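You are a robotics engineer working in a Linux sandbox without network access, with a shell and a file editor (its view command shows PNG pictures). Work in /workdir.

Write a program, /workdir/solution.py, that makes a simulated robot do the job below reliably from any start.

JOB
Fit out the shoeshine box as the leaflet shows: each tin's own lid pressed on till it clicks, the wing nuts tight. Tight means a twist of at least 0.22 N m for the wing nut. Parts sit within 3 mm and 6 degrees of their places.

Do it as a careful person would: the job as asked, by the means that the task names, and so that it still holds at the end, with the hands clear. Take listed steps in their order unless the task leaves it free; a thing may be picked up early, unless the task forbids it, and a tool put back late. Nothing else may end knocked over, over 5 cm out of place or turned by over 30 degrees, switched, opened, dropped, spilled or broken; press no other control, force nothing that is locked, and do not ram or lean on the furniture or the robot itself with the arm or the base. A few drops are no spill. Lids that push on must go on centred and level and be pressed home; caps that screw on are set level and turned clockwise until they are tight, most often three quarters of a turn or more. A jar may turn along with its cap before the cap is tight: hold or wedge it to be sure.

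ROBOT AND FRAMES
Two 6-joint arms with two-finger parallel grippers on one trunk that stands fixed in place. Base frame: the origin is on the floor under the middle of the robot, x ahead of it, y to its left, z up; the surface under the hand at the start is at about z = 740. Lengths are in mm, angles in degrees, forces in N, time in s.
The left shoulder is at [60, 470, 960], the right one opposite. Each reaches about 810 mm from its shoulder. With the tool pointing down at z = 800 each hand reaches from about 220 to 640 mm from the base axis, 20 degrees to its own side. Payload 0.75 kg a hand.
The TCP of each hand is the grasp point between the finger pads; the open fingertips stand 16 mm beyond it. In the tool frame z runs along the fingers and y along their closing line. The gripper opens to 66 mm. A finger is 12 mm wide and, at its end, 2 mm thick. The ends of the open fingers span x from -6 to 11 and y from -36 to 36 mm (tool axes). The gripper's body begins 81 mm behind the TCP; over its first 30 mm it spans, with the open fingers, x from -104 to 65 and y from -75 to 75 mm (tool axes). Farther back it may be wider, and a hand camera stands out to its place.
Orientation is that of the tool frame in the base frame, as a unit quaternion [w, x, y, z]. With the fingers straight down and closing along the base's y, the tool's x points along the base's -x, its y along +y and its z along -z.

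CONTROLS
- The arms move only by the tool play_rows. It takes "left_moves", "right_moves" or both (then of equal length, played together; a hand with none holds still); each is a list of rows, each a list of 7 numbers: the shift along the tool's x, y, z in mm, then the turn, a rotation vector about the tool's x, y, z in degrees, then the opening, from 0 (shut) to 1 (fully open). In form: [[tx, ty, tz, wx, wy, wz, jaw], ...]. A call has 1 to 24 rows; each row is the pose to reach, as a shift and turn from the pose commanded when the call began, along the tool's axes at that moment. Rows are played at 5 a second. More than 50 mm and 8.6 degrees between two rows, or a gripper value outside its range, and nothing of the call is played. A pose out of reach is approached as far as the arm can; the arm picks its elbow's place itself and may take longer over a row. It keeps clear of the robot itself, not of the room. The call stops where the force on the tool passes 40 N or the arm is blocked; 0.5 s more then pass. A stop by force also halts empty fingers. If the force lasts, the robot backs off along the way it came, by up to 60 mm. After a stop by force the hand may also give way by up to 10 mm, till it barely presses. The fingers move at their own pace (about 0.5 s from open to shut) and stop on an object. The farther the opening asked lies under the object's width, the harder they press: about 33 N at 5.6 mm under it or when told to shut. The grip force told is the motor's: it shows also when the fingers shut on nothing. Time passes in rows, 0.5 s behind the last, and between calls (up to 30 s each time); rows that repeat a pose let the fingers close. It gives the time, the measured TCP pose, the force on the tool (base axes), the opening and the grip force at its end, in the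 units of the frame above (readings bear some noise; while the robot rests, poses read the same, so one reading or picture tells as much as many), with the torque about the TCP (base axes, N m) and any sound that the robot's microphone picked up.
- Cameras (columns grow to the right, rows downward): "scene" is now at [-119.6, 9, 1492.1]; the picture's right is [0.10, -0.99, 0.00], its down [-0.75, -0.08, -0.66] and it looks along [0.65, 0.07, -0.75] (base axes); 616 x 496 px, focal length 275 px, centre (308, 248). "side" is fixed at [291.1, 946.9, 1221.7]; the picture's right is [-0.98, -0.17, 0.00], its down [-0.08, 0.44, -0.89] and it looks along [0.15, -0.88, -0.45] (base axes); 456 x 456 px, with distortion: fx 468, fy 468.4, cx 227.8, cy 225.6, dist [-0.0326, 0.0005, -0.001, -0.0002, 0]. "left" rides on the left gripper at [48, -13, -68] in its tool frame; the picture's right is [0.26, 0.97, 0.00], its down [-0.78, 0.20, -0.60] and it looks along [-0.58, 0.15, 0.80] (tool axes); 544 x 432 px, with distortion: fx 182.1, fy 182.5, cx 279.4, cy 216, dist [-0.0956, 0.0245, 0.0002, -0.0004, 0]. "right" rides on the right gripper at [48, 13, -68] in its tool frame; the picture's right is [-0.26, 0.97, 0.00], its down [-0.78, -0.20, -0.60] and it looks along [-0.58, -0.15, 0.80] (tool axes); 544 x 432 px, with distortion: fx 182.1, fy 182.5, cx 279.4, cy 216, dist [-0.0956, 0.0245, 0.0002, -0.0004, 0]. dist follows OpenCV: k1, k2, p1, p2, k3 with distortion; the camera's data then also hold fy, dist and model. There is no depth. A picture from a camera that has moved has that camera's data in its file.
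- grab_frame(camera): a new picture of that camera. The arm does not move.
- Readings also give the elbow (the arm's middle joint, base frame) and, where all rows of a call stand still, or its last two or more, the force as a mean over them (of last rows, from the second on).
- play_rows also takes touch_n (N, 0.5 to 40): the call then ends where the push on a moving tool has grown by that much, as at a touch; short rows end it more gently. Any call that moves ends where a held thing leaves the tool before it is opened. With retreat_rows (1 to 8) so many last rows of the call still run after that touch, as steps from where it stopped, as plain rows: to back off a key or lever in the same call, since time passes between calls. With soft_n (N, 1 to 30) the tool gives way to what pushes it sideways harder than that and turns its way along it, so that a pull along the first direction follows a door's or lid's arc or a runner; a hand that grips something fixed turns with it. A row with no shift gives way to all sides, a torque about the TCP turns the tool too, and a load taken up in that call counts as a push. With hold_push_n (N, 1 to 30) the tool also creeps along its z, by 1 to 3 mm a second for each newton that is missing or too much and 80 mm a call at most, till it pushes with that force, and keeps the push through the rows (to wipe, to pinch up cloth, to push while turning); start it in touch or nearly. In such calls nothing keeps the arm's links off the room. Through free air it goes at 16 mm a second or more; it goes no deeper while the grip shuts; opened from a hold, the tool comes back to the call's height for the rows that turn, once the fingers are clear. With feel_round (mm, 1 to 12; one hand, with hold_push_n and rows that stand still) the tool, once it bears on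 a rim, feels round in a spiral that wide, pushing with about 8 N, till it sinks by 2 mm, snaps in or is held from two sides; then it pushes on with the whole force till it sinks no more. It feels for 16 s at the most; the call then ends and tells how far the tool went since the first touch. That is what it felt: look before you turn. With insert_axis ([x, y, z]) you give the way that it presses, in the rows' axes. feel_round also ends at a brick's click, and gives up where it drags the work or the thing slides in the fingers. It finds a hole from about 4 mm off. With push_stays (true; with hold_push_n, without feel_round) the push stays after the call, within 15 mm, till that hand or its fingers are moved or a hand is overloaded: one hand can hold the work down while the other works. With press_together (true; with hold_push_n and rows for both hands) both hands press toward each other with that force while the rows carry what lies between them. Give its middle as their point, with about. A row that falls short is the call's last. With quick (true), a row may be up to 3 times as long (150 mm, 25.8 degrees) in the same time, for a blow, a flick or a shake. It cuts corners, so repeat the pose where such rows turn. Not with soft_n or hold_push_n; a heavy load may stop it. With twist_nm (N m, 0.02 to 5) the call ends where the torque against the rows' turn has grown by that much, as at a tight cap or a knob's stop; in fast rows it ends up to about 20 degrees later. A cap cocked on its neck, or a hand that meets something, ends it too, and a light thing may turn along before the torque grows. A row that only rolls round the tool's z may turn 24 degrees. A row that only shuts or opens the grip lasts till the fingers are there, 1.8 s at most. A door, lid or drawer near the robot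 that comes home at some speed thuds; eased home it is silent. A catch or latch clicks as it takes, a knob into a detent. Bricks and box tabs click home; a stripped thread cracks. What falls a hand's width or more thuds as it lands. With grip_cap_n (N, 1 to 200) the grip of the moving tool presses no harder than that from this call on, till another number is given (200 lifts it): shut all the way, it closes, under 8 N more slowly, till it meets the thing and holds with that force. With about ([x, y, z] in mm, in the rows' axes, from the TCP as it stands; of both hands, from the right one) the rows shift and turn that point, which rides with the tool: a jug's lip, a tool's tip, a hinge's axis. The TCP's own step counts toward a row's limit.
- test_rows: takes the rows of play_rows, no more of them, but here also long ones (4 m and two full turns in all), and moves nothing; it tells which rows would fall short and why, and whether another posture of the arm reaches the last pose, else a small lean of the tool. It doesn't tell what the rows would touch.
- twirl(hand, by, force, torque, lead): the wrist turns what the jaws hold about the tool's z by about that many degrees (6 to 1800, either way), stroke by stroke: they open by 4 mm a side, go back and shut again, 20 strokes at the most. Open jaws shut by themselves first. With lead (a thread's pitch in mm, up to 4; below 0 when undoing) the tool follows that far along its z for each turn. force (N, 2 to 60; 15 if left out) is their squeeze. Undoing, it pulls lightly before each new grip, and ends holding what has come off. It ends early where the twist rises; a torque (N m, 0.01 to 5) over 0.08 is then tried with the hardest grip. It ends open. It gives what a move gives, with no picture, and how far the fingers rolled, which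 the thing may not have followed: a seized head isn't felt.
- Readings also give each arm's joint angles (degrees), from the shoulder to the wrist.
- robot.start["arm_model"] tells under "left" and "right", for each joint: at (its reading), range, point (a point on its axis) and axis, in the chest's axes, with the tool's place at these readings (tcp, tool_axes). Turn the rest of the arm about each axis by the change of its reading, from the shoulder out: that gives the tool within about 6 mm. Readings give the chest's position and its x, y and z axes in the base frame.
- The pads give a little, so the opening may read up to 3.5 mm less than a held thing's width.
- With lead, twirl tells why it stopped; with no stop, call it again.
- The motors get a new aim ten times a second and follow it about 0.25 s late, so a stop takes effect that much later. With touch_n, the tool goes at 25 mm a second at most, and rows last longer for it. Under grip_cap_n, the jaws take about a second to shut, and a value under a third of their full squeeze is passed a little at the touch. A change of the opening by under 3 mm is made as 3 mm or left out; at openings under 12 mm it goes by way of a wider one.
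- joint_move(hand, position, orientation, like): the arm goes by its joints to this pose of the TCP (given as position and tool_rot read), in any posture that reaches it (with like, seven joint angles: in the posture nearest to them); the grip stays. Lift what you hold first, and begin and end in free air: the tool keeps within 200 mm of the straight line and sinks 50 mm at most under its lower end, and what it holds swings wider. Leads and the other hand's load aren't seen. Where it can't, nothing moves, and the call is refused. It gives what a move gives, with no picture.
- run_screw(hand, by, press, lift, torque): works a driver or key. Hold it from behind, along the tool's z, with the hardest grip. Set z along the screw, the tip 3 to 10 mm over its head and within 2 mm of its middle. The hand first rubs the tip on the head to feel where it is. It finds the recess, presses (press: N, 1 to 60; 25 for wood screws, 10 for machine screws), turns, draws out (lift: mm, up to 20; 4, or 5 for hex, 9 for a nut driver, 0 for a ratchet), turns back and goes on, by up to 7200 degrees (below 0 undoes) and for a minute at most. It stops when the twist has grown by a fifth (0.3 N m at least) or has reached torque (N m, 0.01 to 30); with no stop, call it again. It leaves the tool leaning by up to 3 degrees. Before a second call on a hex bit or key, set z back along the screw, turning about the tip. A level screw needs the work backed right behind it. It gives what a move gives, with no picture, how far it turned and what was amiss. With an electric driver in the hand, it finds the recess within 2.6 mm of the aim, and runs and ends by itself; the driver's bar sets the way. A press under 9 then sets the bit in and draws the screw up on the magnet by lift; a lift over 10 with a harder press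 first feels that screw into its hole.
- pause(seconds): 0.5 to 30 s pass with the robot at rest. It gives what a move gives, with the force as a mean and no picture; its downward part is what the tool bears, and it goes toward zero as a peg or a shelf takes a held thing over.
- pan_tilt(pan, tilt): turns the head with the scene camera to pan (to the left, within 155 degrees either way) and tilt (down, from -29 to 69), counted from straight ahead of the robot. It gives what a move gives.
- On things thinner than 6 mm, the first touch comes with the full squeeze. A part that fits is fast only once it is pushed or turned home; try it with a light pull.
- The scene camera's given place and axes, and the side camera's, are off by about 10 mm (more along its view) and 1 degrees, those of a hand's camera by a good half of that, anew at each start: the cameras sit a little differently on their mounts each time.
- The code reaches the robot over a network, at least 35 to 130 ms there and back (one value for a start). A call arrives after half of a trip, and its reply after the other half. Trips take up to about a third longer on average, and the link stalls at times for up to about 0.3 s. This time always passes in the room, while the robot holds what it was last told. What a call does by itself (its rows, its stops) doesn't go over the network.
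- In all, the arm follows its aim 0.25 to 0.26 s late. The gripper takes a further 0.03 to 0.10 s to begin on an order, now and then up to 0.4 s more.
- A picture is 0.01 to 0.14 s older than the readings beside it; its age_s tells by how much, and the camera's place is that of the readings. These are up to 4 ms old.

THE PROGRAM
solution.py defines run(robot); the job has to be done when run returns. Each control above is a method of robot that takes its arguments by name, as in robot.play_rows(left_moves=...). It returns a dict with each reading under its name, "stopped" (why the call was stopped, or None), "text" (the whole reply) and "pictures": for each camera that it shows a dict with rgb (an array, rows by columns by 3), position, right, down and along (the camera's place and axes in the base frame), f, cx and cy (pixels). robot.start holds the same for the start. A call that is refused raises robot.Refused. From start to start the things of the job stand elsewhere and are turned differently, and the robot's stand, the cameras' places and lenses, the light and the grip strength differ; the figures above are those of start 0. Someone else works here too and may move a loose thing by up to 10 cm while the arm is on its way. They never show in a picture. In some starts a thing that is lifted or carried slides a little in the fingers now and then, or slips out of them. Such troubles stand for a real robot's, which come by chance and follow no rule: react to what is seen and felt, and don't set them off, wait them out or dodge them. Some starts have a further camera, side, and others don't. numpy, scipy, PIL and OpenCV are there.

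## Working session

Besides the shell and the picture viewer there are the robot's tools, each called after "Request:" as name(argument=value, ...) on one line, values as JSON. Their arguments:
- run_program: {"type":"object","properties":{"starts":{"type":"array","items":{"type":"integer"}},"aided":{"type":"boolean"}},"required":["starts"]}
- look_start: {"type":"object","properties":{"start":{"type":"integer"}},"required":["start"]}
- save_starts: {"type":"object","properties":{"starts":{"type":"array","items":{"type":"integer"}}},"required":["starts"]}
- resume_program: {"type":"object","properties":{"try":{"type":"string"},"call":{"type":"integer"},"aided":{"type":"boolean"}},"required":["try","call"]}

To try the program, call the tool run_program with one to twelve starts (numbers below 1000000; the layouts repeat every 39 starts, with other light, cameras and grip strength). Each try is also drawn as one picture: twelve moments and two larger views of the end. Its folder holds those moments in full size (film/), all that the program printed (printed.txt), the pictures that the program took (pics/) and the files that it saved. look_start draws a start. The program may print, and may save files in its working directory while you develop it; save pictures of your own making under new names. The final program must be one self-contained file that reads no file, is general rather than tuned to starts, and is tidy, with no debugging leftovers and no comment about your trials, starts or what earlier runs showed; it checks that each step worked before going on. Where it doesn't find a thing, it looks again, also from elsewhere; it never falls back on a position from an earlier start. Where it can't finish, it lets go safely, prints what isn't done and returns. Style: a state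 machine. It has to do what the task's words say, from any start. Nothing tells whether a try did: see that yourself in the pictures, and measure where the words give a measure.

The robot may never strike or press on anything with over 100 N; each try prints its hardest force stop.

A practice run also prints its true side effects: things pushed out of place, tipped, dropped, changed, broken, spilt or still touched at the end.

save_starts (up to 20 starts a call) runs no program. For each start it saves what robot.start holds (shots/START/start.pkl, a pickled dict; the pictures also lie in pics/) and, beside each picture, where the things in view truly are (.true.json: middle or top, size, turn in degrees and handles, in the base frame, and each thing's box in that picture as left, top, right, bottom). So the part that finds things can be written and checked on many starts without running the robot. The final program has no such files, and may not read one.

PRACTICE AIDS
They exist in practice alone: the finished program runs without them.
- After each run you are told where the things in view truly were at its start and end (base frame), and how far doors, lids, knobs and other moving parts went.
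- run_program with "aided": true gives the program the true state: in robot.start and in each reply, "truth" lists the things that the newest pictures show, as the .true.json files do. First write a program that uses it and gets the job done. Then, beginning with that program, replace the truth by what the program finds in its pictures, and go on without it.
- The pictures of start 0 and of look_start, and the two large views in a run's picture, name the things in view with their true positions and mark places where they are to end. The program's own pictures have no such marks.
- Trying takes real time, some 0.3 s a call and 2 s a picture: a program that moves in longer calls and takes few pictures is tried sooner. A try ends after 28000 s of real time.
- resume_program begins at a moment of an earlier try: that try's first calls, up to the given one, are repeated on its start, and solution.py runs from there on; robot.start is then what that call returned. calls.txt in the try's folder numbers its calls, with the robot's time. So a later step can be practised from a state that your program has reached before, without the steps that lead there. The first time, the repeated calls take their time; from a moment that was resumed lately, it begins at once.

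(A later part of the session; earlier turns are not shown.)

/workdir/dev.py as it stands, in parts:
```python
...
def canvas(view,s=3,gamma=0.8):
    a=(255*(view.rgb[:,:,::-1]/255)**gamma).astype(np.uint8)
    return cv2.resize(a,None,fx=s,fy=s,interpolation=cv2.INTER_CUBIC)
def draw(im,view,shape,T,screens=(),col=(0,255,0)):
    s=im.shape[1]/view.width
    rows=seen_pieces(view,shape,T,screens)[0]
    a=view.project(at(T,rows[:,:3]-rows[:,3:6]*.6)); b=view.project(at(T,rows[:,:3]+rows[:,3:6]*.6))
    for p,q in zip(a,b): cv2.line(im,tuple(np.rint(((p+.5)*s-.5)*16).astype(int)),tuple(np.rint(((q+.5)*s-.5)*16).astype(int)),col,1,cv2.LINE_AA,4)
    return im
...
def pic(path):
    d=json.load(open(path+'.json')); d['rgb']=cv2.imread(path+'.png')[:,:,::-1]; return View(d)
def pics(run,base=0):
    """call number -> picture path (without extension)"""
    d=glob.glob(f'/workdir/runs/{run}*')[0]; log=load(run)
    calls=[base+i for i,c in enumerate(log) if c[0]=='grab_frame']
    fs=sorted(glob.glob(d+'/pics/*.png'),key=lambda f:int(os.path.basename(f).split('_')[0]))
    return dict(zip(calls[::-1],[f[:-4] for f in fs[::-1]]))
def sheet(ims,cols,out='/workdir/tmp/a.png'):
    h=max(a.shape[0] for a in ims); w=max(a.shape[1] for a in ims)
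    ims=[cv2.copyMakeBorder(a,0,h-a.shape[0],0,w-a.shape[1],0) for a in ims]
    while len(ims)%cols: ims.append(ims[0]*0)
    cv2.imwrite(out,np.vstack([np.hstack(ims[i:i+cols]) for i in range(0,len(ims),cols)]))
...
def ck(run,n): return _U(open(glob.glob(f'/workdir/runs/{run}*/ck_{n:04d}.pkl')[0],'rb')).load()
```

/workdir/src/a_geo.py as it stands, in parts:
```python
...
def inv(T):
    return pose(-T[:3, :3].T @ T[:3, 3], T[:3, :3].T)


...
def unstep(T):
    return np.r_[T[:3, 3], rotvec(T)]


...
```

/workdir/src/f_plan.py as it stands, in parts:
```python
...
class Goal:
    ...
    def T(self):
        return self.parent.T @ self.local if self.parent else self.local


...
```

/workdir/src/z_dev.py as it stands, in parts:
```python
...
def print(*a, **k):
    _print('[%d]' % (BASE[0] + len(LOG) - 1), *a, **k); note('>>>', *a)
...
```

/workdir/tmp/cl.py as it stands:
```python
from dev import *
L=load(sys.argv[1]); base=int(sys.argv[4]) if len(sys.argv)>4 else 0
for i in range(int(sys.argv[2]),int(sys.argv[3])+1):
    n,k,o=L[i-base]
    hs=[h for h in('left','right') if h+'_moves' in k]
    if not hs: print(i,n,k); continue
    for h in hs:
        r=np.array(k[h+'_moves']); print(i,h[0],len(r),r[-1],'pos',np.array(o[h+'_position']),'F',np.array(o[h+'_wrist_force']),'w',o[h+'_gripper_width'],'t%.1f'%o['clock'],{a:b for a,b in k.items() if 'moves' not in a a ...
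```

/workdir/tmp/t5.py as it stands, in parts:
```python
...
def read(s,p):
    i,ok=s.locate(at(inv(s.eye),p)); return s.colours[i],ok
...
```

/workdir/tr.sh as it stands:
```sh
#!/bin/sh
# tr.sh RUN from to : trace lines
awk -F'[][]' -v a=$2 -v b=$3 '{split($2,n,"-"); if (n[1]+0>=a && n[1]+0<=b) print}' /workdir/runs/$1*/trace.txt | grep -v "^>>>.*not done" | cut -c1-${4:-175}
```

```bash
cd /workdir && ./py tmp/cl.py 035_start121 362 368; ./py tmp/cl.py 035_start121 458 464; ./py tmp/cl.py 035_start126 232 241; ./tr.sh 035_start126 225 260;  ./py tmp/cl.py 035_start120 640 647; ./tr.sh 035_start120 570 650
```

```text
362 l 4 [ 6.64 -3.17 26.17  0.3   0.05  0.39  0.72] pos [605.6 228.3 824.7] F [ 1.5 -0.3  2.8] w 47.2 t622.9   
363 l 1 [ 1.96 -0.66  0.38  0.07  0.49  0.12  0.72] pos [603.3 228.2 821.5] F [-1.   0.4  1. ] w 47.2 t623.8   
364 l 2 [-0.47  0.19 -0.01 -0.   -0.13 -0.02  0.  ] pos [602.9 228.2 821.3] F [-7.2  3.1  2. ] w 24.8 t625.0   
365 l 6 [-16.58  -1.68 -48.65   0.    -2.17   0.07   0.  ] pos [603.3 228.1 849.6] F [ 2.2 -1.  -5.9] w 24.8 t626.9   
366 grab_frame {'camera': 'left'}
367 l 5 [ 88.66 129.36 -21.17  -7.25  -0.94 -24.44   0.  ] pos [566.2 377.3 852.2] F [1.6 0.4 0.8] w 0.0 t629.4  stopped in row 5 (left hand): the held t 
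368 l 1 [0.   0.   0.   0.   0.   0.   0.12] pos [565.5 377.7 852.2] F [-3.   0.3 -0.2] w 8.0 t630.5   
458 l 1 [-11.39  -1.85 -17.5    0.1   -1.94   0.38   0.72] pos [611.1 164.6 820.7] F [12.7 -6.  -3.7] w 47.6 t760.4   
459 l 1 [ 1.07 -1.64 -0.78  0.32  0.34 -0.51  0.72] pos [610.5 164.4 821.8] F [ 9.8 -4.9 -4.9] w 47.6 t761.2   
460 l 2 [-0.45  0.74  0.16 -0.05 -0.14  0.03  0.  ] pos [609.9 163.8 821.9] F [ 8.6 -5.1 -0.2] w 25.5 t762.3   
461 l 6 [-15.88  -1.62 -30.28   0.03  -0.53   0.14   0.  ] pos [608.2 164.5 849.5] F [ 2.1 -0.8 -6.7] w 25.5 t764.1   
462 grab_frame {'camera': 'left'}
463 l 13 [135.53 -98.28 -55.47 -18.96   0.58 -36.14   0.  ] pos [603.3 166.6 905.4] F [-9.2  5.9 -0.1] w 0.0 t766.3  stopped in row 5 (left hand): the held t 
464 l 1 [0.   0.   0.   0.   0.   0.   0.12] pos [605.6 166.6 906.5] F [-6.5  3.9 -0.2] w 8.0 t767.3   
232 l 20 [-393.57 -219.21  275.41    2.38  -10.54   10.14    1.  ] pos [638.4 303.7 800.7] F [-12.8   2.6   1.6] w 65.9 t392.0   
233 grab_frame {'camera': 'left'}
234 l 2 [ 4.04 -1.   20.36 -0.18 -0.15  0.08  1.  ] pos [643.2 301.9 785.5] F [ 2.8 -0.2  2.6] w 65.9 t393.1   
235 grab_frame {'camera': 'left'}
236 l 1 [-1.35 -0.42 -1.72 -0.26  0.12  0.11  1.  ] pos [641.4 300.8 782.8] F [-10.    2.5   1.2] w 65.9 t393.9   
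237 l 2 [ 1.    0.83 10.8  -0.18 -0.23  0.38  1.  ] pos [640.8 301.7 770.9] F [-12.7   3.4   2.5] w 65.9 t394.9   
238 l 2 [ 1.46  0.15 -0.01 -0.04  0.42 -0.02  0.  ] pos [641.9 298.  773.7] F [-4.3  0.7  3.6] w 50.8 t396.4   
239 l 6 [-15.76  -2.65 -50.03   0.04  -2.3   -0.23   0.  ] pos [642.8 299.  804.3] F [ 2.4  0.3 -0.1] w 0.0 t398.8  stopped in row 6 (left hand): the held t 
240 l 1 [0.   0.   0.   0.   0.   0.   0.12] pos [642.8 299.  804.3] F [ 0.8  0.2 -0.4] w 8.0 t399.7   
241 l 6 [-13.19  -3.05 -55.41   0.27  -1.1    0.21   0.12] pos [640.5 297.7 844.4] F [ 1.6  0.  -4.9] w 8.0 t401.5   
[228]   look box 0.85/182 d (-0.1 -0.1 0.0 0.0 -0.0 -0.0)  w57.4
[228]   verify tin ['0.85/182', '0.74/80', '0.83/80W'] d (-0.4 -0.3 -0.3 -0.1 0.1 -0.0)
== [228-228] t379 cpu0 CHECK -> LOOK_OVER 
== [228-231] t386 cpu0 LOOK_OVER -> PLAN 
== [231-231] t386 cpu1 PLAN -> APPROACH brown tin at (644.2 301.4 740.0) -> box left cost 2.9 lean 10 drop 2
[233]   look bar - tin 0.79/92 d (0.3 -0.2 -0.0 0.0 0.0 0.0)  w65.9
== [231-233] t392 cpu0 APPROACH -> PICK 
[235]   look tin 0.80/94 d (-0.1 0.1 0.0 0.0 0.0 0.0)  w65.9
[239]    !! play_rows stopped in row 6 (left hand): the held thing left the tool; the commanded pose is now the measured one ['stopped in row 6 (left hand): the held thing lef
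== [233-239] t399 cpu0 PICK -> RECOVER 
== [239-241] t402 cpu0 RECOVER -> LOOK_OVER 
[243]   refind [('brown tin', '(645.3 302.6)')]
== [241-243] t406 cpu0 LOOK_OVER -> PLAN 
== [243-243] t406 cpu1 PLAN -> APPROACH brown tin at (645.3 302.6 740.0) -> box left cost 3.0 lean 10 drop 2
[245]   look bar - tin 0.81/92 d (-1.4 -1.7 0.0 0.0 0.0 0.0)  w65.9
== [243-245] t412 cpu0 APPROACH -> PICK 
[247]   look tin 0.78/94 d (0.1 -0.1 0.0 0.0 0.0 0.0)  w65.9
[252]   look tin 0.76/84 d (-0.7 0.6 0.1 -0.0 0.5 -0.0)  w51.0
== [245-252] t419 cpu0 PICK -> INSERT 
[254]   look box 0.84/199 tin 0.83/83 d (0.4 0.0 -0.8 0.0 -3.4 -0.0) seat (-1.6 -0.2 44.3) tilt 3.7 w51.0
[256]   look box 0.87/157 tin 0.78/83 d (0.1 0.0 -0.6 -0.0 -0.1 -0.0) seat (2.1 -2.0 18.6) tilt 0.1 w51.0
[258]   look box 0.86/139 tin 0.82/82 d (0.1 0.0 -0.2 -0.0 -0.1 0.0) seat (0.0 0.2 10.7) tilt 0.3 w51.0
== [252-270] t453 cpu1 INSERT -> CHECK (1.3 -0.3 0.3) true in box (0.8 -37.8 5.0) tilt 0
640 r 2 [-0.33 -2.64 21.02  0.36 -0.11  0.26  0.46] pos [ 270.4 -137.6  781.2] F [0.2 1.7 2.7] w 30.4 t874.9   
641 grab_frame {'camera': 'right'}
642 r 4 [ 0.3  -0.48 24.42  0.17  0.   -0.14  0.46] pos [ 270.4 -138.2  757.4] F [1.5 1.5 3.7] w 30.4 t876.4   
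643 r 2 [ 0.05  0.17 -0.34 -0.05  0.03  0.06  0.  ] pos [ 270.  -138.7  756.4] F [0.3 0.1 4.7] w 16.0 t877.4   
644 r 6 [ -1.8    6.65 -40.25  -1.41  -0.34   0.36   0.  ] pos [ 269.9 -139.4  784.7] F [-0.2 -0.4 -5.4] w 16.0 t879.2   
645 grab_frame {'camera': 'right'}
646 r 9 [ 71.25 110.58  10.2    0.08   0.73 -30.38   0.  ] pos [263.8  -6.3 809.7] F [-0.5 -1.4 -0.5] w 0.0 t882.2  stopped in row 8 (right hand): the held  
647 r 1 [0.   0.   0.   0.   0.   0.   0.12] pos [263.9  -5.8 809.7] F [1.4 3.1 0.1] w 8.0 t883.2   
[574]   look box 0.77/166 dauber 0.82/31 d (-0.1 0.0 -0.0 -0.0 0.2 0.0) seat (-1.9 0.9 0.9) tilt 0.1 w20.2
[578]   look box 0.83/173 d (-0.1 0.0 0.0 -0.0 -0.0 0.0)  w24.2
[578]   verify dauber ['0.83/173', '0.45/50', '0.48/42W'] d (0.0 0.0 0.0 0.0 0.0 0.0)
== [578-578] t789 cpu0 CHECK -> LOOK_OVER 
== [578-581] t796 cpu0 LOOK_OVER -> PLAN 
== [581-581] t796 cpu0 PLAN -> APPROACH red-capped bottle at (646.2 110.1 740.0) -> box left cost 2.9 lean 35 drop 0
[583]   look box - bottle 0.80/79 d (-0.1 0.1 0.0 0.0 0.0 0.0)  w47.6
== [581-583] t802 cpu0 APPROACH -> PICK 
[585]   look bottle 0.82/79 d (-0.1 0.1 0.0 0.0 0.0 -0.0)  w47.6
[591]   look bottle 0.86/71 d (-0.6 -0.3 0.5 -0.4 0.1 -0.0)  w25.6
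== [583-591] t808 cpu0 PICK -> INSERT 
[593]   look box 0.83/154 bottle 0.89/71 d (-0.2 -0.0 0.0 0.0 0.1 -0.0) seat (0.1 -0.3 46.8) tilt 0.6 w25.6
[595]   look box 0.82/129 bottle 0.86/72 d (-0.0 -0.0 0.3 0.0 -0.3 -0.0) seat (-0.9 0.9 19.4) tilt 0.4 w25.6
[597]   look box 0.83/119 bottle 0.89/72 d (-0.0 -0.0 -0.2 -0.0 0.2 -0.0) seat (-0.9 0.9 11.4) tilt 0.2 w25.6
[604]   look box 0.84/114 bottle 0.86/65 d (0.2 0.1 -0.1 0.1 -0.0 -0.0) seat (1.2 -0.1 1.1) tilt 0.2 w25.6
[608]   look box 0.79/173 d (-0.1 0.1 0.0 -0.0 -0.0 0.0)  w47.6
[608]   verify bottle ['0.79/173', '0.82/72', '0.83/72W'] d (1.0 -0.2 0.3 -0.0 0.3 -0.0)
== [591-608] t825 cpu1 INSERT -> CHECK (1.0 0.3 0.3) true in box (96.0 38.0 5.0) tilt 0
== [608-608] t825 cpu0 CHECK -> LOOK_OVER 
== [608-611] t831 cpu0 LOOK_OVER -> PLAN 
== [611-611] t831 cpu0 PLAN -> APPROACH footrest bar at (289.4 101.7 740.0) -> box left cost 0.1 lean 5 drop 0
[613]   look box 0.89/182 bar 0.90/109 d (0.2 -0.2 0.0 0.0 -0.0 -0.0)  w65.6
== [611-613] t837 cpu0 APPROACH -> PICK 
[615]   look bar 0.87/112 d (0.1 -0.1 0.0 -0.0 0.0 0.0)  w65.6
[619]   look bar 0.84/112 d (0.1 0.9 0.8 -0.2 -0.4 0.3)  w53.4
== [613-619] t842 cpu0 PICK -> INSERT 
[622]   look box 0.85/94 bar 0.87/110W d (-0.1 -0.0 -3.4 -0.3 0.0 0.2) seat (0.7 0.7 49.1) tilt 0.2 w53.4
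[624]   look box 0.86/94 bar 0.85/110 d (0.7 0.0 -0.2 0.3 0.1 0.0) seat (-0.8 -0.0 40.6) tilt 0.2 w53.4
[626]   look box 0.86/125 bar 0.81/110 d (-0.1 0.0 0.0 0.0 -0.0 -0.0) seat (-1.1 1.0 32.0) tilt 0.2 w53.4
[631]   look box 0.85/180 bar 0.85/106 d (0.2 0.0 -0.0 0.1 0.0 -0.0) seat (0.1 0.5 1.0) tilt 0.2 w53.4
[635]   look box 0.87/299 d (0.0 0.1 0.0 -0.0 0.0 0.0)  w66.0
[635]   verify bar ['0.87/299', '0.92/105', '0.92/106W'] d (-0.3 -0.2 0.3 0.0 0.0 -0.1)
== [619-635] t864 cpu1 INSERT -> CHECK (0.4 0.3 0.0) true in box (0.0 0.0 122.0) tilt 0
== [635-635] t864 cpu0 CHECK -> LOOK_OVER 
== [635-637] t869 cpu0 LOOK_OVER -> PLAN 
== [637-637] t869 cpu0 PLAN -> APPROACH wing nut at (267.3 -135.5 740.0) -> (260.0 0.0 740.0) right cost 0.0 lean 0 drop 0
[638]    !! play_rows None ['heard: thud']
[639]   look box 0.86/33 bar - nut 0.83/46 d (0.1 -0.1 0.0 -0.0 -0.0 -0.0)  w30.4
== [637-639] t874 cpu0 APPROACH -> PICK 
[641]   look nut 0.80/51 d (0.1 -0.0 0.0 -0.0 0.0 -0.1)  w30.4
[645]   look nut 0.81/51 d (0.0 0.8 1.0 -0.8 0.1 0.2)  w16.0
== [639-645] t879 cpu0 PICK -> SET_DOWN 
[646]    !! play_rows stopped in row 8 (right hand): the held thing left the tool; the commanded pose is now the measured one ['stopped in row 8 (right hand): the held thing l
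== [645-646] t882 cpu0 SET_DOWN -> RECOVER (260.9 -4.0 793.5) 
== [646-648] t885 cpu0 RECOVER -> LOOK_OVER 
== [648-651] t892 cpu1 LOOK_OVER -> PLAN 
```

```bash
cd /workdir && cat src/d_skins.py; sed -n '/^def fit_shape/,$p' src/b_vision.py; grep -n "^def \|^class \|    def " src/a_geo.py src/b_vision.py src/c_filter.py | cut -d: -f3- | tr '\n' ';' | sed 's/    def //g; s/def //g'
```

```text
# ---------------------------------------------------------------- finding things by their colours

# Each paint beside the table's: log lightness, red over green, green over blue; then the spread of each.
PAINTS = {
    "table": (0.0, 0.0, 0.0, 0.16, 0.022, 0.026),
    "wear": (0.03, 0.12, 0.11, 0.13, 0.08, 0.08),
    "teak": (-0.43, 0.38, 0.34, 0.28, 0.055, 0.1),
    "cedar": (-0.02, 0.34, 0.31, 0.13, 0.04, 0.06),
    "pine": (0.08, 0.19, 0.29, 0.27, 0.05, 0.08),
    "ply": (-0.15, 0.22, 0.29, 0.24, 0.035, 0.055),
    "black": (-0.85, 0.04, 0.03, 0.22, 0.03, 0.035),
    "lacquer": (-0.6, 0.04, 0.02, 0.22, 0.025, 0.03),
    "brown": (-0.58, 0.3, 0.17, 0.18, 0.08, 0.08),
    "tan": (-0.23, 0.36, 0.26, 0.2, 0.1, 0.11),
    "cream": (0.38, 0.045, 0.24, 0.13, 0.035, 0.055),
    "ivory": (0.4, 0.04, 0.11, 0.14, 0.028, 0.055),
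    "white": (0.36, 0.04, 0.03, 0.15, 0.025, 0.04),
    "steel": (-0.3, 0.07, 0.09, 0.25, 0.05, 0.08),
    "blue": (-0.22, -0.33, -0.46, 0.22, 0.14, 0.12),
    "red": (-0.42, 1.0, 0.07, 0.25, 0.24, 0.05),
    "beech": (-0.29, 0.18, 0.22, 0.22, 0.045, 0.07),
    "bristle": (-0.48, 0.145, 0.1, 0.17, 0.04, 0.04),
    "brass": (-0.45, 0.15, 0.42, 0.4, 0.06, 0.2),
}
ANY_COLOUR = 10.0


def likeness(colours, paint):
    """How densely the colours of a paint (or of one paint for each spot) lie at these colours."""
    mean, spread = np.split(np.asarray(paint, np.float32), 2, axis=-1)
    return 1 / (1 + (((colours - mean) / spread) ** 2).sum(-1) / 6) ** 4 / spread.prod(-1)


def bareness(colours):
    return likeness(colours, PAINTS["table"]) + 0.12 * likeness(colours, PAINTS["wear"])


class Skin:
    """Painted spots on a thing as it rests, and spots round it where the table should show."""

    def __init__(self, kind, bands, top=(), rest=None, count=80, halo=7.0):
        """bands gives the paints up to each height, top those of the top face out to each radius."""
        self.rest = np.eye(4) if rest is None else rest
        shape, random = SHAPES[kind], np.random.default_rng(1)
        hulls = [ConvexHull(solid) for solid in shape.solids]
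        faces = np.vstack([hull.points[hull.simplices] for hull in hulls])
        normals = np.vstack([hull.equations[:, :3] for hull in hulls])
        areas = np.linalg.norm(np.cross(faces[:, 1] - faces[:, 0], faces[:, 2] - faces[:, 0]), axis=1)
        areas *= np.maximum(0, 1 + 1.5 * normals @ self.rest[2, :3])
        drawn = random.choice(len(faces), 3 * count, p=areas / areas.sum())
        points, normals = np.einsum("nk,nkd->nd", random.dirichlet([1.3] * 3, len(drawn)), faces[drawn]), normals[drawn]
        paints = [next(paint for radius, paint in top if norm(p[:2]) < radius) if top and n[2] > 0.9
                  else next(paint for height, paint in bands if p[2] < height) for p, n in zip(points, normals)]
        kept = [k for k, p in enumerate(points + 0.5 * normals) if paints[k] and shape.distance(p[None], 1) > 0.2][:count]
        self.paints = np.array([PAINTS[paints[k]] for k in kept], np.float32)
        self.points, self.normals = at(self.rest, points[kept]), normals[kept] @ self.rest[:3, :3].T

        body = at(self.rest, shape.points)
        hull = ConvexHull(body[:, :2])
        sides = body[hull.simplices, :2]
        lengths = np.linalg.norm(sides[:, 0] - sides[:, 1], axis=1)
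        drawn = random.choice(len(sides), 48, p=lengths / lengths.sum())
        outward, behind = hull.equations[drawn, :2], np.arange(len(drawn)) % 2
        rim = np.einsum("nk,nkd->nd", random.dirichlet([1, 1], len(drawn)), sides[drawn]) + halo * outward
        self.halo = np.column_stack([rim, behind * body[:, 2].max()])
        self.halo_normals = np.column_stack([outward * (1 - 2 * behind[:, None]), 0 * behind])
        self.extent = float(np.linalg.norm(body[:, :2], axis=1).max())
        self.width = 2 * float(-hull.equations[:, 2].max())
        self.glossy = kind in ("tin", "lid")
        self.turns = 40 if kind == "leaflet" else 180 if kind not in ROUND_KINDS else 360 * (self.rest[2, 2] ** 2 < 0.5)


class Sight:
    """A view made ready for a search: its colours beside the table's, and how far it sees past known things."""

    def __init__(self, view, screens):
        self.view, self.eye = view, view.frame().T
        self.rays = view.rays(np.stack(np.meshgrid(np.arange(0, view.width, 3), np.arange(0, view.height, 3)), -1))
        self.depth = np.full(self.rays.shape[:2], np.inf, np.float32)
        for screen in screens:
            self.cover(*screen)
        sinking = self.rays @ self.eye[2, :3]
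        reach = (self.eye[2, 3] - TABLE_Z) / np.maximum(-sinking, 1e-3)
        spots = at(self.eye, self.rays * reach[..., None])
        bare = (reach < self.depth) & (abs(spots[..., 0] - 510) < 190) & (abs(spots[..., 1]) < 570)
        self.usable = bare.sum() > 100
        self.colours = np.log(view.tone + 0.04) @ np.array([[1 / 3, 1, 0], [1 / 3, -1, 1], [1 / 3, 0, -1]], np.float32)
        samples = self.colours[::3, ::3][bare | ~self.usable]
        table = np.diag(np.percentile(samples, (55, 25, 25), axis=0))
        for _ in range(6):
            table = np.average(samples, 0, likeness(samples - table, PAINTS["table"]))
        self.colours -= table.astype(np.float32)
        self.burnt = np.where(view.tone[..., 1] > 0.95, 5 * ANY_COLOUR, 0)
        self.bare = np.minimum(bareness(self.colours), np.where(self.burnt, ANY_COLOUR, np.inf))

    def cover(self, shape, T, margin):
        """Put in a known shape at the pose T (camera's frame)."""
        middle, back = at(T, shape.middle), inv(T)
        across = np.linalg.norm(np.cross(self.rays, middle), axis=2) / np.linalg.norm(self.rays, axis=2)
        near = across < shape.radius + 3 * margin
        if near.any():
            found = shape.depths(back[:3, 3], self.rays[near] @ back[:3, :3].T, margin + 1.5)
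            self.depth[near] = np.minimum(self.depth[near], found)

    def locate(self, points):
        """The pixels (rows, columns) of points in the camera's frame, and which of them can be seen."""
        pixels = self.view.project(points)
        seen = (points[..., 2] > 12) & self.view.inside(pixels)
        u, v = np.moveaxis(np.where(seen[..., None], pixels + 0.5, 0).astype(np.int32), -1, 0)
        return (v, u), seen & (points[..., 2] < self.depth[(v + 1) // 3, (u + 1) // 3])

    def agreement(self, skin, places, count=None):
        """For each place (x, y, z, yaw): the votes for a skin there, and the share of it that can be seen."""
        back, angles = inv(self.eye), np.radians(places[:, 3:])
        cos, sin = np.cos(angles), np.sin(angles)

        def turned(v):
            return np.stack([cos * v[:, 0] - sin * v[:, 1], sin * v[:, 0] + cos * v[:, 1], 0 * cos + v[:, 2]], -1)

        toward = self.eye[:3, 3] - places[:, :3]
        toward /= np.linalg.norm(toward, axis=1, keepdims=True)
        facing = np.maximum(np.einsum("hnd,hd->hn", turned(skin.normals[:count]), toward), 0)
        facing /= facing.sum(1, keepdims=True) + 1e-6
        index, seen = self.locate(at(back, places[:, None, :3] + turned(skin.points[:count])))
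        paints, bare = skin.paints[:count], self.bare[index]
        like = likeness(self.colours[index], paints) + self.burnt[index] * (paints[:, 0] > 0.3)
        votes = ((like - bare - 0.5 * ANY_COLOUR) / (like + bare + ANY_COLOUR) * facing * seen).sum(1)
        share = (facing * seen).sum(1)
        if skin.glossy:
            votes = np.maximum(votes, 0.25 * votes)
        if count is None and skin.turns != 40:
            facing = np.einsum("hnd,hd->hn", turned(skin.halo_normals), toward) > -0.05
            index, seen = self.locate(at(back, places[:, None, :3] + turned(skin.halo)))
            covered = ANY_COLOUR / (self.bare[index] + ANY_COLOUR)
            votes -= 0.8 * share * (covered * facing * seen).sum(1) / ((facing * seen).sum(1) + 3)
        return votes, share


def poll(sights, skin, places, count=None):
    """The mean vote of several sights for each place; it fades where little of the skin is seen."""
    votes, shares = np.zeros(len(places)), np.full(len(places), 0.4)
    for sight in sights:
        points = at(inv(sight.eye), places[:, :3])
        near = (points[:, 2] > 0) & sight.view.inside(sight.view.project(points), -150)
        vote, share = sight.agreement(skin, places[near], count)
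        votes[near] += vote
        shares[near] += share
    return votes / shares


def leading(places, votes, count):
    """The places with the most votes, but only a part of them from any one patch of the table."""
    places = places[np.argsort(-votes)]
    patches = places[:, :2] // 70 @ (1, 100)
    order = np.argsort(patches, kind="stable")
    rank = np.empty(len(places))
    rank[order] = np.arange(len(places)) - np.searchsorted(patches[order], patches[order])
    return places[rank < count / 15][:count]


def seek(sights, skin, allowed, heights=(TABLE_Z,), count=5):
    """The best few poses for a skin, with their votes, wherever allowed(points) lets it be."""
    pitch = float(np.clip(skin.width / 4, 4.5, 20))
    swing = min(30.0, 1.5 * math.degrees(pitch / skin.extent))
    spots = corners(np.arange(200, 900, pitch), np.arange(-700, 700, pitch), heights)
    spots = spots[allowed(spots)]
    yaws = np.arange(-skin.turns / 2, skin.turns / 2 + 1e-3, swing)
    places = np.column_stack([np.repeat(spots, len(yaws), 0), np.tile(yaws, len(spots))]).astype(np.float32)
    for used, kept in ((4, 8000), (16, 900), (None, 300)):
        if len(places):
            parts = np.array_split(places, 1 + len(places) // 20000)
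            places = leading(places, np.hstack([poll(sights, skin, part, used) for part in parts]), kept)
    found = []
    while len(places) and len(found) < count:
        close = np.linalg.norm(places[:, :2] - places[0, :2], axis=1) < 4 * pitch
        close &= abs(wrap(places[:, 3] - places[0, 3], max(skin.turns, 180))) < 3 * swing
        group, places = places[close][:6], places[~close]
        for scale in (0.5, 0.25, 0.12):
            jitter = RANDOM.normal(size=(60, 4)) * vec(pitch, pitch, 0, min(swing, skin.turns)) * scale
            group = np.vstack([group, np.resize(group, jitter.shape) + jitter])
            votes = poll(sights, skin, group)
            group = group[np.argsort(-votes)[:6]]
        found.append((float(votes.max()), flat(*group[0]) @ skin.rest))
    return [entry for entry in found if entry[0] > max(vote for vote, _ in found) - 0.3]


DISC_PAINTS = {"black": ("black", "black", "lacquer"), "brown": ("brown", "brown", "tan"), "neutral": ("steel", "cream", "ivory")}


@functools.lru_cache(maxsize=None)
def skin_of(kind, colour=None):
    if kind == "tin":
        band, polish, _ = DISC_PAINTS[colour]
        return Skin(kind, ((13, band), (99, "steel")), ((99, polish),))
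    if kind == "lid":
        lacquer = DISC_PAINTS[colour][2]
        return Skin(kind, ((99, None),), ((0 if colour == "neutral" else 14, None), (99, lacquer)))
    if kind == "bottle":
        body = "white" if colour == "blue" else "brown"
        return Skin(kind, ((12, body), (45, None), (65, body), (99, colour)))
    if kind == "dauber":
        return Skin(kind, ((68.3, "beech"), (99, "bristle")))
    if kind == "pad":
        return Skin(kind, ((21, "teak"), (99, "black")))
    paint = {"box": "teak", "bar": "cedar", "rack": "ply", "nut": "brass", "leaflet": "white"}.get(kind, "pine")
    return Skin(kind, ((999, paint),), count=160 if kind in ("box", "leaflet") else 80)
def fit_shape(view, shape, T0, spread, screens=(), good=0.7):
    """Lay a shape on the picture's edges, from the pose T0 with the covariance spread (shape's frame)."""
    T, prior, best = T0, np.linalg.inv(spread), None
    for _ in range(3):
        rows = seen_pieces(view, shape, T, screens)[0]
        if len(rows) < 6:
            break
        rows = rows[np.sort(RANDOM.permutation(len(rows))[:300])]
        slopes = Edges(view, rows, T, 1).jacobian
        typical = np.percentile(np.sqrt(((slopes @ spread) * slopes).sum(1)), 80)
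        if typical > 1.0:
            reach = min(45, math.ceil(3 * typical) + 2)
            T = T @ step(search_moves(Edges(view, rows, T, reach), spread, -unstep(inv(T0) @ T), reach))
        fit = settle_shape(view, shape, T, T0, prior, screens)
        if fit and (best is None or fit.score > best.score):
            best = fit
        if not fit or best.score > good or typical < 4.0:
            break
        T = fit.T
    return best
vec(*values):;norm(v):;unit(v):;wrap(angle, period=360.0):;rx(angle):;ry(angle):;rz(angle):;turn(rotvec):;rotvec(R):;pose(p=(0, 0, 0), R=None):;flat(x, y, z, yaw=0.0):;inv(T):;at(T, points):;shifted(T, by):;raised(T, height):;yaw_of(T):;tilt_of(T):;step(d):;unstep(T):;blend(A, B, share):;skew(v):;arm_chain(hand, q):;forward(hand, q):;jacobian(hand, q):;joints_for(hand, T):;class View:;__init__(self, picture):;project(self, points):;rays(self, pixels):;inside(self, pixels, margin=2.0):;sample(image, pixels):;circle(radius, z, centre=(0, 0), count=16):;corners(xs, ys, zs):;hull_planes(points):;hull_probes(points, spacing):;class Shape:;__init__(self):;line(self, a, b, weight=1.0, spacing=7.0):;outline(self, points, weight=1.0, spacing=7.0):;ring(self, radius, z, centre=(0, 0), weight=1.0, drawn=False):;well(self, radius, top, bottom, centre=(0, 0), weight=1.0):;solid(self, points):;cone(self, r0, z0, r1, z1, centre=(0, 0), weight=1.0):;block(self, xs, ys, zs, top=1.0, sides=1.0, foot=1.0, spacing=7.0):;done(self, spacing=8.0):;distance(self, points, enough):;hides(self, eye, points, grow=-0.25):;depths(self, eye, rays, grow):;pieces(self, eye):;gap_between(a, A, b, B, enough):;seen_pieces(view, shape, T, screens=()):;class Edges:;__init__(self, view, rows, T, reach):;support(self, moves, blur):;nearest(self, move, blur):;class Fit:;__init__(self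, T, information, gradient, score, amount):;search_moves(edges, spread, start, reach):;settle_shape(view, shape, T, T0, prior, screens):;fit_shape(view, shape, T0, spread, screens=(), good=0.7):;adjoint(T):;variances(*deviations):;class Frame:;__init__(self, T, slope):;then(self, local, part=None):;seen_from(self, other):;class Filter:;__init__(self):;enrol(self, owner, *deviations):;origin(self):;spread(self, frame):;loosen(self, part, *deviations):;fade(self, part, share):;observe(self, predict, fit, floor):;
```

```bash
cd /workdir && grep "==\|>>>" runs/035_start119/trace.txt | head -30 | cut -c1-170; grep "==\|>>>" runs/035_start125/trace.txt | head -24 | cut -c1-170; cat dev.py | head -80; ls runs/035_start119 | head -30 | tr '\n' ' '
```

```text
== [0-21] t38 cpu22 SURVEY -> PLAN 
== [21-21] t38 cpu1 PLAN -> APPROACH neutral tin at (432.5 203.8 740.0) -> (380.0 270.0 740.0) left cost 0.0 lean 0 drop 0
== [21-23] t59 cpu0 APPROACH -> PICK 
== [23-29] t65 cpu0 PICK -> SET_DOWN 
== [29-38] t73 cpu0 SET_DOWN -> LOOK_OVER (380.8 268.3 740.0) true [375.0, 267.0, 751.0] yaw 61.0 tilt 0
== [38-40] t77 cpu0 LOOK_OVER -> PLAN 
== [40-40] t77 cpu1 PLAN -> APPROACH footrest bar at (333.4 41.8 740.0) -> (455.0 570.0 740.0) left cost 0.0 lean 0 drop 0
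== [40-44] t88 cpu1 APPROACH -> PLAN 
>>> PLAN: there is no room for the box
== [44-44] t88 cpu5 PLAN -> RECOVER 
== [44-46] t95 cpu0 RECOVER -> LOOK_OVER 
== [46-48] t101 cpu0 LOOK_OVER -> PLAN 
>>> PLAN: there is no room for the box
== [48-48] t101 cpu2 PLAN -> RECOVER 
== [48-48] t101 cpu0 RECOVER -> LOOK_OVER 
== [48-49] t101 cpu0 LOOK_OVER -> PLAN 
>>> PLAN: there is no room for the box
== [49-49] t101 cpu2 PLAN -> RECOVER 
== [49-49] t101 cpu0 RECOVER -> LOOK_OVER 
== [49-50] t101 cpu0 LOOK_OVER -> PLAN 
>>> PLAN: there is no room for the box
== [50-50] t101 cpu2 PLAN -> RECOVER 
== [50-50] t101 cpu0 RECOVER -> LOOK_OVER 
== [50-51] t101 cpu0 LOOK_OVER -> PLAN 
== [51-51] t101 cpu0 PLAN -> FINISH 
>>> not done: long, short, short, black tin, brown tin, neutral tin, black lid, brown lid, neutral lid, blue bottle, dauber, dauber, red bottle, bar, nut, nut, pad
== [51-51] t101 cpu0 FINISH -> DONE 
>>> calls 52 real 191 cpu 37
== [0-21] t42 cpu53 SURVEY -> PLAN missing ['blue-capped bottle', 'red-capped bottle', 'black lid', 'neutral tin', 'neutral lid', 'wing nut']
== [21-21] t42 cpu1 PLAN -> APPROACH footrest bar at (309.7 14.5 740.0) -> (380.0 360.0 740.0) left cost 0.0 lean 0 drop 0
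== [21-25] t82 cpu1 APPROACH -> PLAN 
== [25-25] t82 cpu3 PLAN -> MOVE_BOX (551.2 32.1) -40 -> (450.0 40.0) -80 pull 1
>>> MOVE_BOX: the right arm can't reach there
== [25-35] t102 cpu2 MOVE_BOX -> RECOVER (550.8 31.5) -39.8 true [527.0, 35.0, 815.0] yaw -40.0 tilt 0
== [35-39] t108 cpu0 RECOVER -> LOOK_OVER 
== [39-42] t118 cpu2 LOOK_OVER -> PLAN 
== [42-42] t118 cpu1 PLAN -> APPROACH footrest bar at (309.3 14.2 740.0) -> (260.0 105.0 740.0) left cost 2.9 lean 30 drop 0
== [42-45] t130 cpu1 APPROACH -> PLAN 
== [45-45] t130 cpu1 PLAN -> MOVE_BOX (551.0 31.3) -40 -> (430.0 50.0) -75 pull 1
>>> MOVE_BOX: the right arm can't reach there
== [45-57] t153 cpu2 MOVE_BOX -> RECOVER (549.9 31.9) -39.9 true [527.0, 35.0, 815.0] yaw -40.0 tilt 0
== [57-61] t160 cpu0 RECOVER -> LOOK_OVER 
== [61-64] t170 cpu1 LOOK_OVER -> PLAN 
== [64-64] t170 cpu1 PLAN -> APPROACH footrest bar at (309.3 14.3 740.0) -> (260.0 105.0 740.0) left cost 2.9 lean 30 drop 0
== [64-67] t181 cpu1 APPROACH -> PLAN 
== [67-67] t181 cpu1 PLAN -> MOVE_BOX (549.7 31.7) -40 -> (430.0 50.0) -75 pull 1
>>> MOVE_BOX: the right arm can't reach there
== [67-81] t205 cpu2 MOVE_BOX -> RECOVER (550.1 31.8) -39.8 true [527.0, 35.0, 815.0] yaw -40.0 tilt 0
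== [81-85] t213 cpu0 RECOVER -> LOOK_OVER 
== [85-88] t223 cpu1 LOOK_OVER -> PLAN 
== [88-88] t223 cpu0 PLAN -> FINISH 
>>> not done: long, short, short, black tin, brown tin, neutral tin, black lid, brown lid, neutral lid, blue bottle, dauber, dauber, red bottle, bar, nut, nut, pad
import glob,pickle,sys,os,json,time
for _f in sorted(glob.glob(os.environ.get('SRC','/workdir/src')+'/[a-y]_*.py')): exec(compile(open(_f).read(),_f,'exec'))
sys.path.insert(0,'/workdir/tmp')
from mont import mont
np.set_printoptions(precision=2,suppress=True,linewidth=190)
def rp(o,h):
    q=o[h+'_tool_rot']; return pose(o[h+'_position'],Rotation.from_quat([q[1],q[2],q[3],q[0]]).as_matrix())
def load(run): return pickle.load(open(glob.glob(f'/workdir/runs/{run}*/log.pkl')[0],'rb'))
def canvas(view,s=3,gamma=0.8):
    a=(255*(view.rgb[:,:,::-1]/255)**gamma).astype(np.uint8)
    return cv2.resize(a,None,fx=s,fy=s,interpolation=cv2.INTER_CUBIC)
def draw(im,view,shape,T,screens=(),col=(0,255,0)):
    s=im.shape[1]/view.width
    rows=seen_pieces(view,shape,T,screens)[0]
    a=view.project(at(T,rows[:,:3]-rows[:,3:6]*.6)); b=view.project(at(T,rows[:,:3]+rows[:,3:6]*.6))
    for p,q in zip(a,b): cv2.line(im,tuple(np.rint(((p+.5)*s-.5)*16).astype(int)),tuple(np.rint(((q+.5)*s-.5)*16).astype(int)),col,1,cv2.LINE_AA,4)
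    return im
def flip(im): return cv2.rotate(im,cv2.ROTATE_180)
def adj(T):
    R=T[:3,:3]; A=np.zeros((6,6)); A[:3,:3]=R; A[3:,3:]=R; A[:3,3:]=skew(T[:3,3])@R*math.pi/180; return A
def refine(build,P,free,items,iters=6,verbose=True,blurs=(1.5,1.2,1.0,0.8,0.7,0.7)):
    """items: list of dict(view,T,screens[,spread]); refines params P[free] and poses jointly"""
    for it in range(iters):
        cache={}
        def shapes(kw):
            key=tuple(kw.items())
            if key not in cache: cache[key]=(build(**P,**kw),[build(**{**P,n:P[n]+0.003},**kw) for n in free])
            return cache[key]
        n=len(free); H=np.eye(n)/3.0**2; g=np.zeros(n); keep=[]; tot=0; cnt=0
        for I in items:
            v,T=I['view'],I['T']; shape,alt=shapes(I.get('kw',{}))
            rows,idx=seen_pieces(v,shape,T,I.get('screens',()))
            if len(rows)<6: keep.append(None); continue
            e=Edges(v,rows,T,4); eye=inv(T)[:3,3]
            base=shape.pieces(eye)[0]
            Jp=[]
            for a in alt:
                r2=a.pieces(eye)[0] if len(a.cones) else a.rows
                Jp.append(((r2[idx,:3]-rows[:,:3])/0.003*e.slopes).sum(1) if len(r2)==len(base) else np.zeros(len(rows)))
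            Jp=np.array(Jp).T.reshape(len(rows),n)
            off,tr=e.nearest(np.zeros(6),blurs[min(it,len(blurs)-1)]); w=tr*e.weights/0.7**2
            A=(e.jacobian*w[:,None]).T@e.jacobian+np.linalg.inv(I.get('spread',np.eye(6)*25)); B=(e.jacobian*w[:,None]).T@Jp; b=(e.jacobian*w[:,None]).T@off
            if 'T0' in I: b=b-np.linalg.inv(I['spread'])@unstep(inv(I['T0'])@T)
            Ai=np.linalg.inv(A); H+=(Jp*w[:,None]).T@Jp-B.T@Ai@B; g+=(Jp*w[:,None]).T@off-B.T@Ai@b; keep.append((Ai,B,b))
            tot+=tr@e.weights; cnt+=e.weights.sum()
        d=np.linalg.solve(H,g)*1.3
        for k,nm in enumerate(free): P[nm]+=d[k]
        for I,K in zip(items,keep):
            if K: I['T']=I['T']@step(K[0]@(K[2]-K[1]@d))
    sd=np.sqrt(np.diag(np.linalg.inv(H)))
    if verbose: print('score %.3f'%(tot/cnt),' '.join(f'{n}={P[n]:.2f}({s:.2f})' for n,s in zip(free,sd)))
    return P
def pic(path):
    d=json.load(open(path+'.json')); d['rgb']=cv2.imread(path+'.png')[:,:,::-1]; return View(d)
def pics(run,base=0):
    """call number -> picture path (without extension)"""
    d=glob.glob(f'/workdir/runs/{run}*')[0]; log=load(run)
    calls=[base+i for i,c in enumerate(log) if c[0]=='grab_frame']
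    fs=sorted(glob.glob(d+'/pics/*.png'),key=lambda f:int(os.path.basename(f).split('_')[0]))
    return dict(zip(calls[::-1],[f[:-4] for f in fs[::-1]]))
def sheet(ims,cols,out='/workdir/tmp/a.png'):
    h=max(a.shape[0] for a in ims); w=max(a.shape[1] for a in ims)
    ims=[cv2.copyMakeBorder(a,0,h-a.shape[0],0,w-a.shape[1],0) for a in ims]
    while len(ims)%cols: ims.append(ims[0]*0)
    cv2.imwrite(out,np.vstack([np.hstack(ims[i:i+cols]) for i in range(0,len(ims),cols)]))
def label(im,t): im=im.copy(); cv2.putText(im,str(t),(3,16),0,.55,(0,255,255),1); return im
class _U(pickle.Unpickler):
    def persistent_load(s, i): return None if i=='robot' else State[i[6:]] if i.startswith('state') else globals()[i[6:]] if i.startswith('class') else SHAPES[i[6:]]
def ck(run,n): return _U(open(glob.glob(f'/workdir/runs/{run}*/ck_{n:04d}.pkl')[0],'rb')).load()
calls.txt ck_0021.pkl ck_0040.pkl ck_0044.pkl ck_0048.pkl ck_0049.pkl ck_0050.pkl ck_0051.pkl film film.png items.pkl log.pkl pics printed.txt solution.py trace.txt 
```

```bash
cd /workdir && cat > tmp/v1.py <<'E'
# v1.py RUN ck calls... : whole-scene overlay of a checkpoint's things on head pictures
from dev import *
run,n=sys.argv[1],int(sys.argv[2]); job=ck(run,n); P=pics(run); ims=[]
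for c in map(int,sys.argv[3:]):
    v=pic(P[c]); cam=v.read@job.cell.head.local
    im=canvas(v,2)
    for t in job.cell.things:
        if t.known: draw(im,v,t.shape,inv(cam)@t.T)
    ims.append(im[120:800])
print(unstep(job.cell.head.local),[(t.kind,t.T[:2,3].round()) for t in job.cell.things if t.known][:4], job.finder.table.T[:3,3])
sheet(ims,1)
E
head -8 runs/035_start125/calls.txt | cut -c1-100; ./py tmp/v1.py 035_start125 21 3
```

```text
1 4.2 s play_rows
2 5.4 s pan_tilt
3 5.5 s grab_frame
4 12.8 s play_rows
5 12.9 s grab_frame
6 15.4 s play_rows
7 15.6 s grab_frame
8 18.1 s play_rows
[11.59 -8.33 14.03 -1.   -0.16  1.17] [('table', array([557.,  51.])), ('leaflet', array([744.,  22.])), ('box', array([551.,  32.])), ('bar', array([310.,  15.]))] [557.31  50.96 740.  ]
```

View /workdir/tmp/a.png

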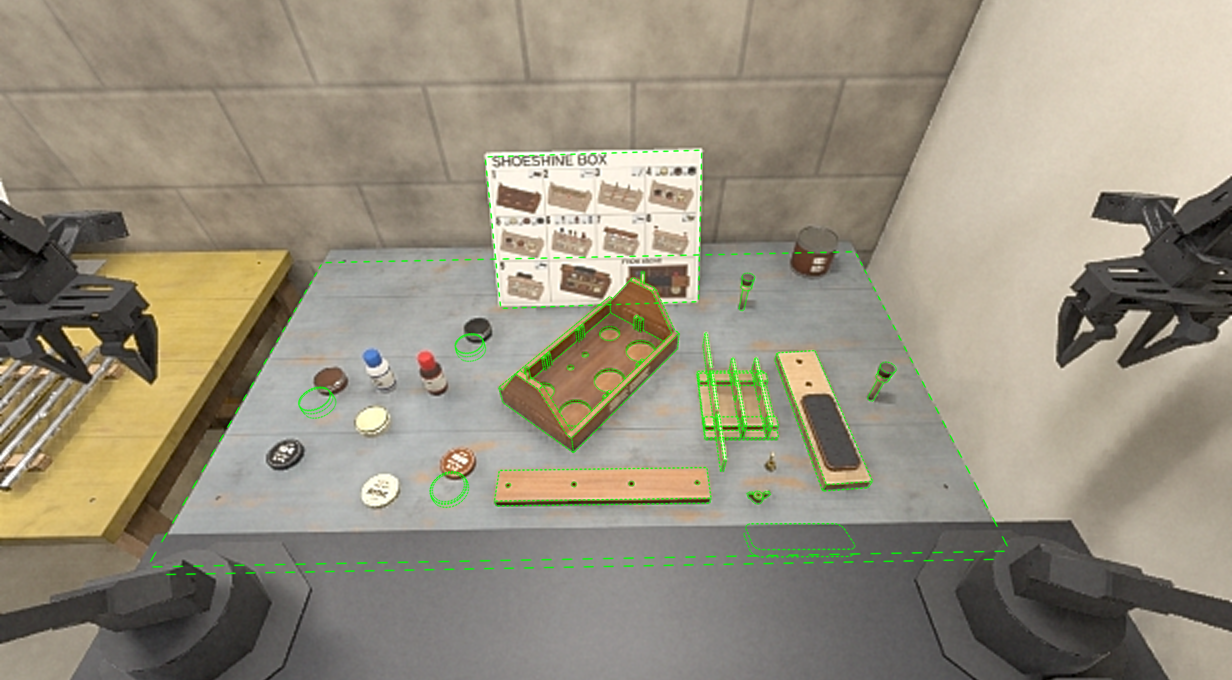

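```bash
cd /workdir && cat tmp/t12.py; ls -d runs/* | wc -l; ls runs | cut -d_ -f1 | uniq -c | tr '\n' ' '
```

```text
from t6 import *
LOWS=[]
_es=Finder.edge_score
def es(self,thing,T,views,d):
    r=_es(self,thing,T,views,d); LOWS.append((thing.name,r,T)); return r
Finder.edge_score=es
for run in RUNS[int(sys.argv[1]):int(sys.argv[2])]:
    del LOWS[:]; cell,F,V,th=survey(run)
    bad=[(t.name,errs(run,t.kind,t.colour,t.T) if t.known else None) for t in th]
    low=[min([round(max([e[1] for e in LOWS if e[0]==t.name and norm(e[2][:2,3]-t.T[:2,3])<20],default=9),2) for t in th if t.known and t.kind==k],default=0) for k in('tin','lid')]
    print(run,lay_of(run),[b for b in bad if b[1] is None or b[1]>22],low,flush=True)
79
      1 003       1 004       1 005       1 006       1 007      12 008       2 009       2 010       1 011       1 012       2 013       2 014       1 015       1 016       1 017       1 018       1 019       1 020       1 021       1 022       1 023       1 024       1 025      12 026       1 027       4 028       1 029       1 030       1 031       4 032       4 033       1 034      12 035 
```

```bash
cd /workdir && cat tmp/t6.py; cat tmp/t5.py 2>/dev/null | head -40
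```

```text
from rep import *
ORDER=[('leaflet',None),('box',None),('bar',None),('pad',None),('rest',None),('rack',None),('long',None),('short',None),('short',None),('bottle','blue'),('bottle','red')]+[(k,c) for c in ('black','brown','neutral') for k in ('tin','lid')]+[('dauber',None)]*2+[('nut',None)]*2
def errs(run,k,c,T):
    ts=[t for t in truth(lay_of(run)) if kind_of(t['name'])==k and (c is None or c in t['name'])]
    if k=='box' and abs(wrap(ts[0]['yaw']-yaw_of(T)))>5: return 999
    return min(norm(at(T,(SHAPES[k].middle))[:2]-t['centre'][:2]) for t in ts) if ts else -1
def survey(run,only=False):
    V=[]
    for cell,v in walk(run):
        if not V:
            F=Finder(cell); th=[cell.add(k+(c or '')[:3],k,c) for k,c in ORDER]; F.find_landmarks(v)
        elif only: break
        else: F.calibrate(v)
        V.append(v)
    F.find_all(th,V); return cell,F,V,th
if __name__=='__main__':
  for run in RUNS[int(sys.argv[1]):int(sys.argv[2])]:
    t0=time.time(); DEBUG.clear(); cell,F,V,th=survey(run,run<'020')
    out=[]
    for t in th:
        d=[e for e in DEBUG if e[0]==t.name]; d=d[-6:] if t.kind in LANDMARKS else d
        e=errs(run,t.kind,t.colour,t.T) if t.known else None
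        rest=[x for x in d if t.known and norm((x[3]-t.T)[:3,3])>30 and all(not u.known or norm((x[3]-u.T)[:2,3])>25 for u in th)]
        if t.known: d=sorted(rest,key=lambda x:-x[1]-2*x[2])[:1][::-1] and [min(d,key=lambda e:norm((e[3]-t.T)[:3,3])+abs(wrap(yaw_of(e[3])-yaw_of(t.T))))]+sorted(rest,key=lambda x:-x[1]-2*x[2])[:1] or [min(d,key=lambda e:norm((e[3]-t.T)[:3,3])+abs(wrap(yaw_of(e[3])-yaw_of(t.T))))]+([d[0] if d[0][2]<d[1][2] else d[1]] if t.kind=='box' else [])
        out.append('%s %s%s'%(t.name,','.join('%.0f/%.0f'%(100*x[1],100*x[2]) for x in d),' MISSING' if e is None else '' if e<0 else '' if e<15 else '(%.0f)'%e if e<30 else ' WRONG'))
    print(run,lay_of(run),'%.0fs'%(time.time()-t0),' '.join(out),flush=True)
    im=canvas(V[0],2,1)
    for t in th:
        if t.known: draw(im,V[0],t.shape,inv(V[0].frame().T)@t.T)
    cv2.imwrite(f'tmp/det_{run}.png',im[270:720,100:1130])
from t2 import *
SK0=Skin; _T=PAINTS["table"]
def Skin(k,b,top=None):
    b=[(h+.01,n) for h,n in b]
    for n in [n for _,n in b]+[top,'rim of '+str(top)]: PAINTS.setdefault(n,(len(PAINTS),0,0,1,1,1))
    s=SK0(k,b,((14,top),(99,'rim of '+top)) if top else ()); inv_={tuple(np.float32(v)):k for k,v in PAINTS.items()}; s.paints=[inv_[tuple(p)] for p in s.paints]; return s
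def skin_for(t):
    c=[w for w in ('black','brown','neutral','blue','red') if w in t.name]; c=c[0] if c else ''
    k=t.kind
    if k=='tin': return Skin(k,((13,c+' band'),(22,'steel')),c+' polish')
    if k=='lid': return Skin(k,((10,c+' lid side'),),c+' lid')
    if k=='bottle': return Skin(k,((12,c+' body'),(45,'label'),(65,c+' body'),(88,c+'_cap')))
    if k=='dauber': return Skin(k,((68.3,'handle'),(84,'bristles')))
    if k=='pad': return Skin(k,((21,'pad wood'),(25,'rubber')))
    if k=='nut': return Skin(k,((25,'brass_'),))
    return Skin(k,((999,k+' wood'),))
def read(s,p):
    i,ok=s.locate(at(inv(s.eye),p)); return s.colours[i],ok
D=collections.defaultdict(list); SK={}
for run in RUNS[::2]:
    cell,V=calibrated(run)
    if run<'020': V=V[:1]
    for t in truth(lay_of(run)):
        if 'pad' in t['name'] and t['tilt']<2: cell.add('pad','pad').put(None,tpose(t),1,1,1,1,1,1)
    mid=sorted([t for t in cell.things if t.kind=='short'],key=lambda t:-t.T[1,3])[0]
    cell.add('rack','rack').put(None,raised(mid.T,-6),1,1,1,1,1,1)
    for v in V:
        s=Sight(v,cell.screens(v)); ref=s.colours
        g=np.stack(np.meshgrid(np.arange(330,700,20),np.arange(-560,560,20),[740.5]),-1).reshape(-1,3); c,ok=read(s,g)
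        D['table',0].append(c[ok])
        for t in cell.things:
            sk=SK.get(t.name) or SK.setdefault(t.name,skin_for(t))
            p=at(t.T,sk.points); n=sk.normals@t.T[:3,:3].T; to=s.eye[:3,3]-p; face=(n*to).sum(1)/np.linalg.norm(to,axis=1)
            c,ok=read(s,p+to/np.linalg.norm(to,axis=1)[:,None]*9)
            for pn in set(sk.paints): D[pn,0].append(c[ok&(face>0.3)&(np.array(sk.paints)==pn)])
D={k:np.vstack(v) for k,v in D.items()}; pickle.dump(D,open('tmp/paints.pkl','wb'))
for k in sorted(D):
    d=D[k]
    if len(d)>10: q=np.percentile(d,[16,50,84],axis=0); print('%-18s'%k[0],'hand ' if k[1] else 'scene',len(d),q[:,0],q[:,1],q[:,2])
```

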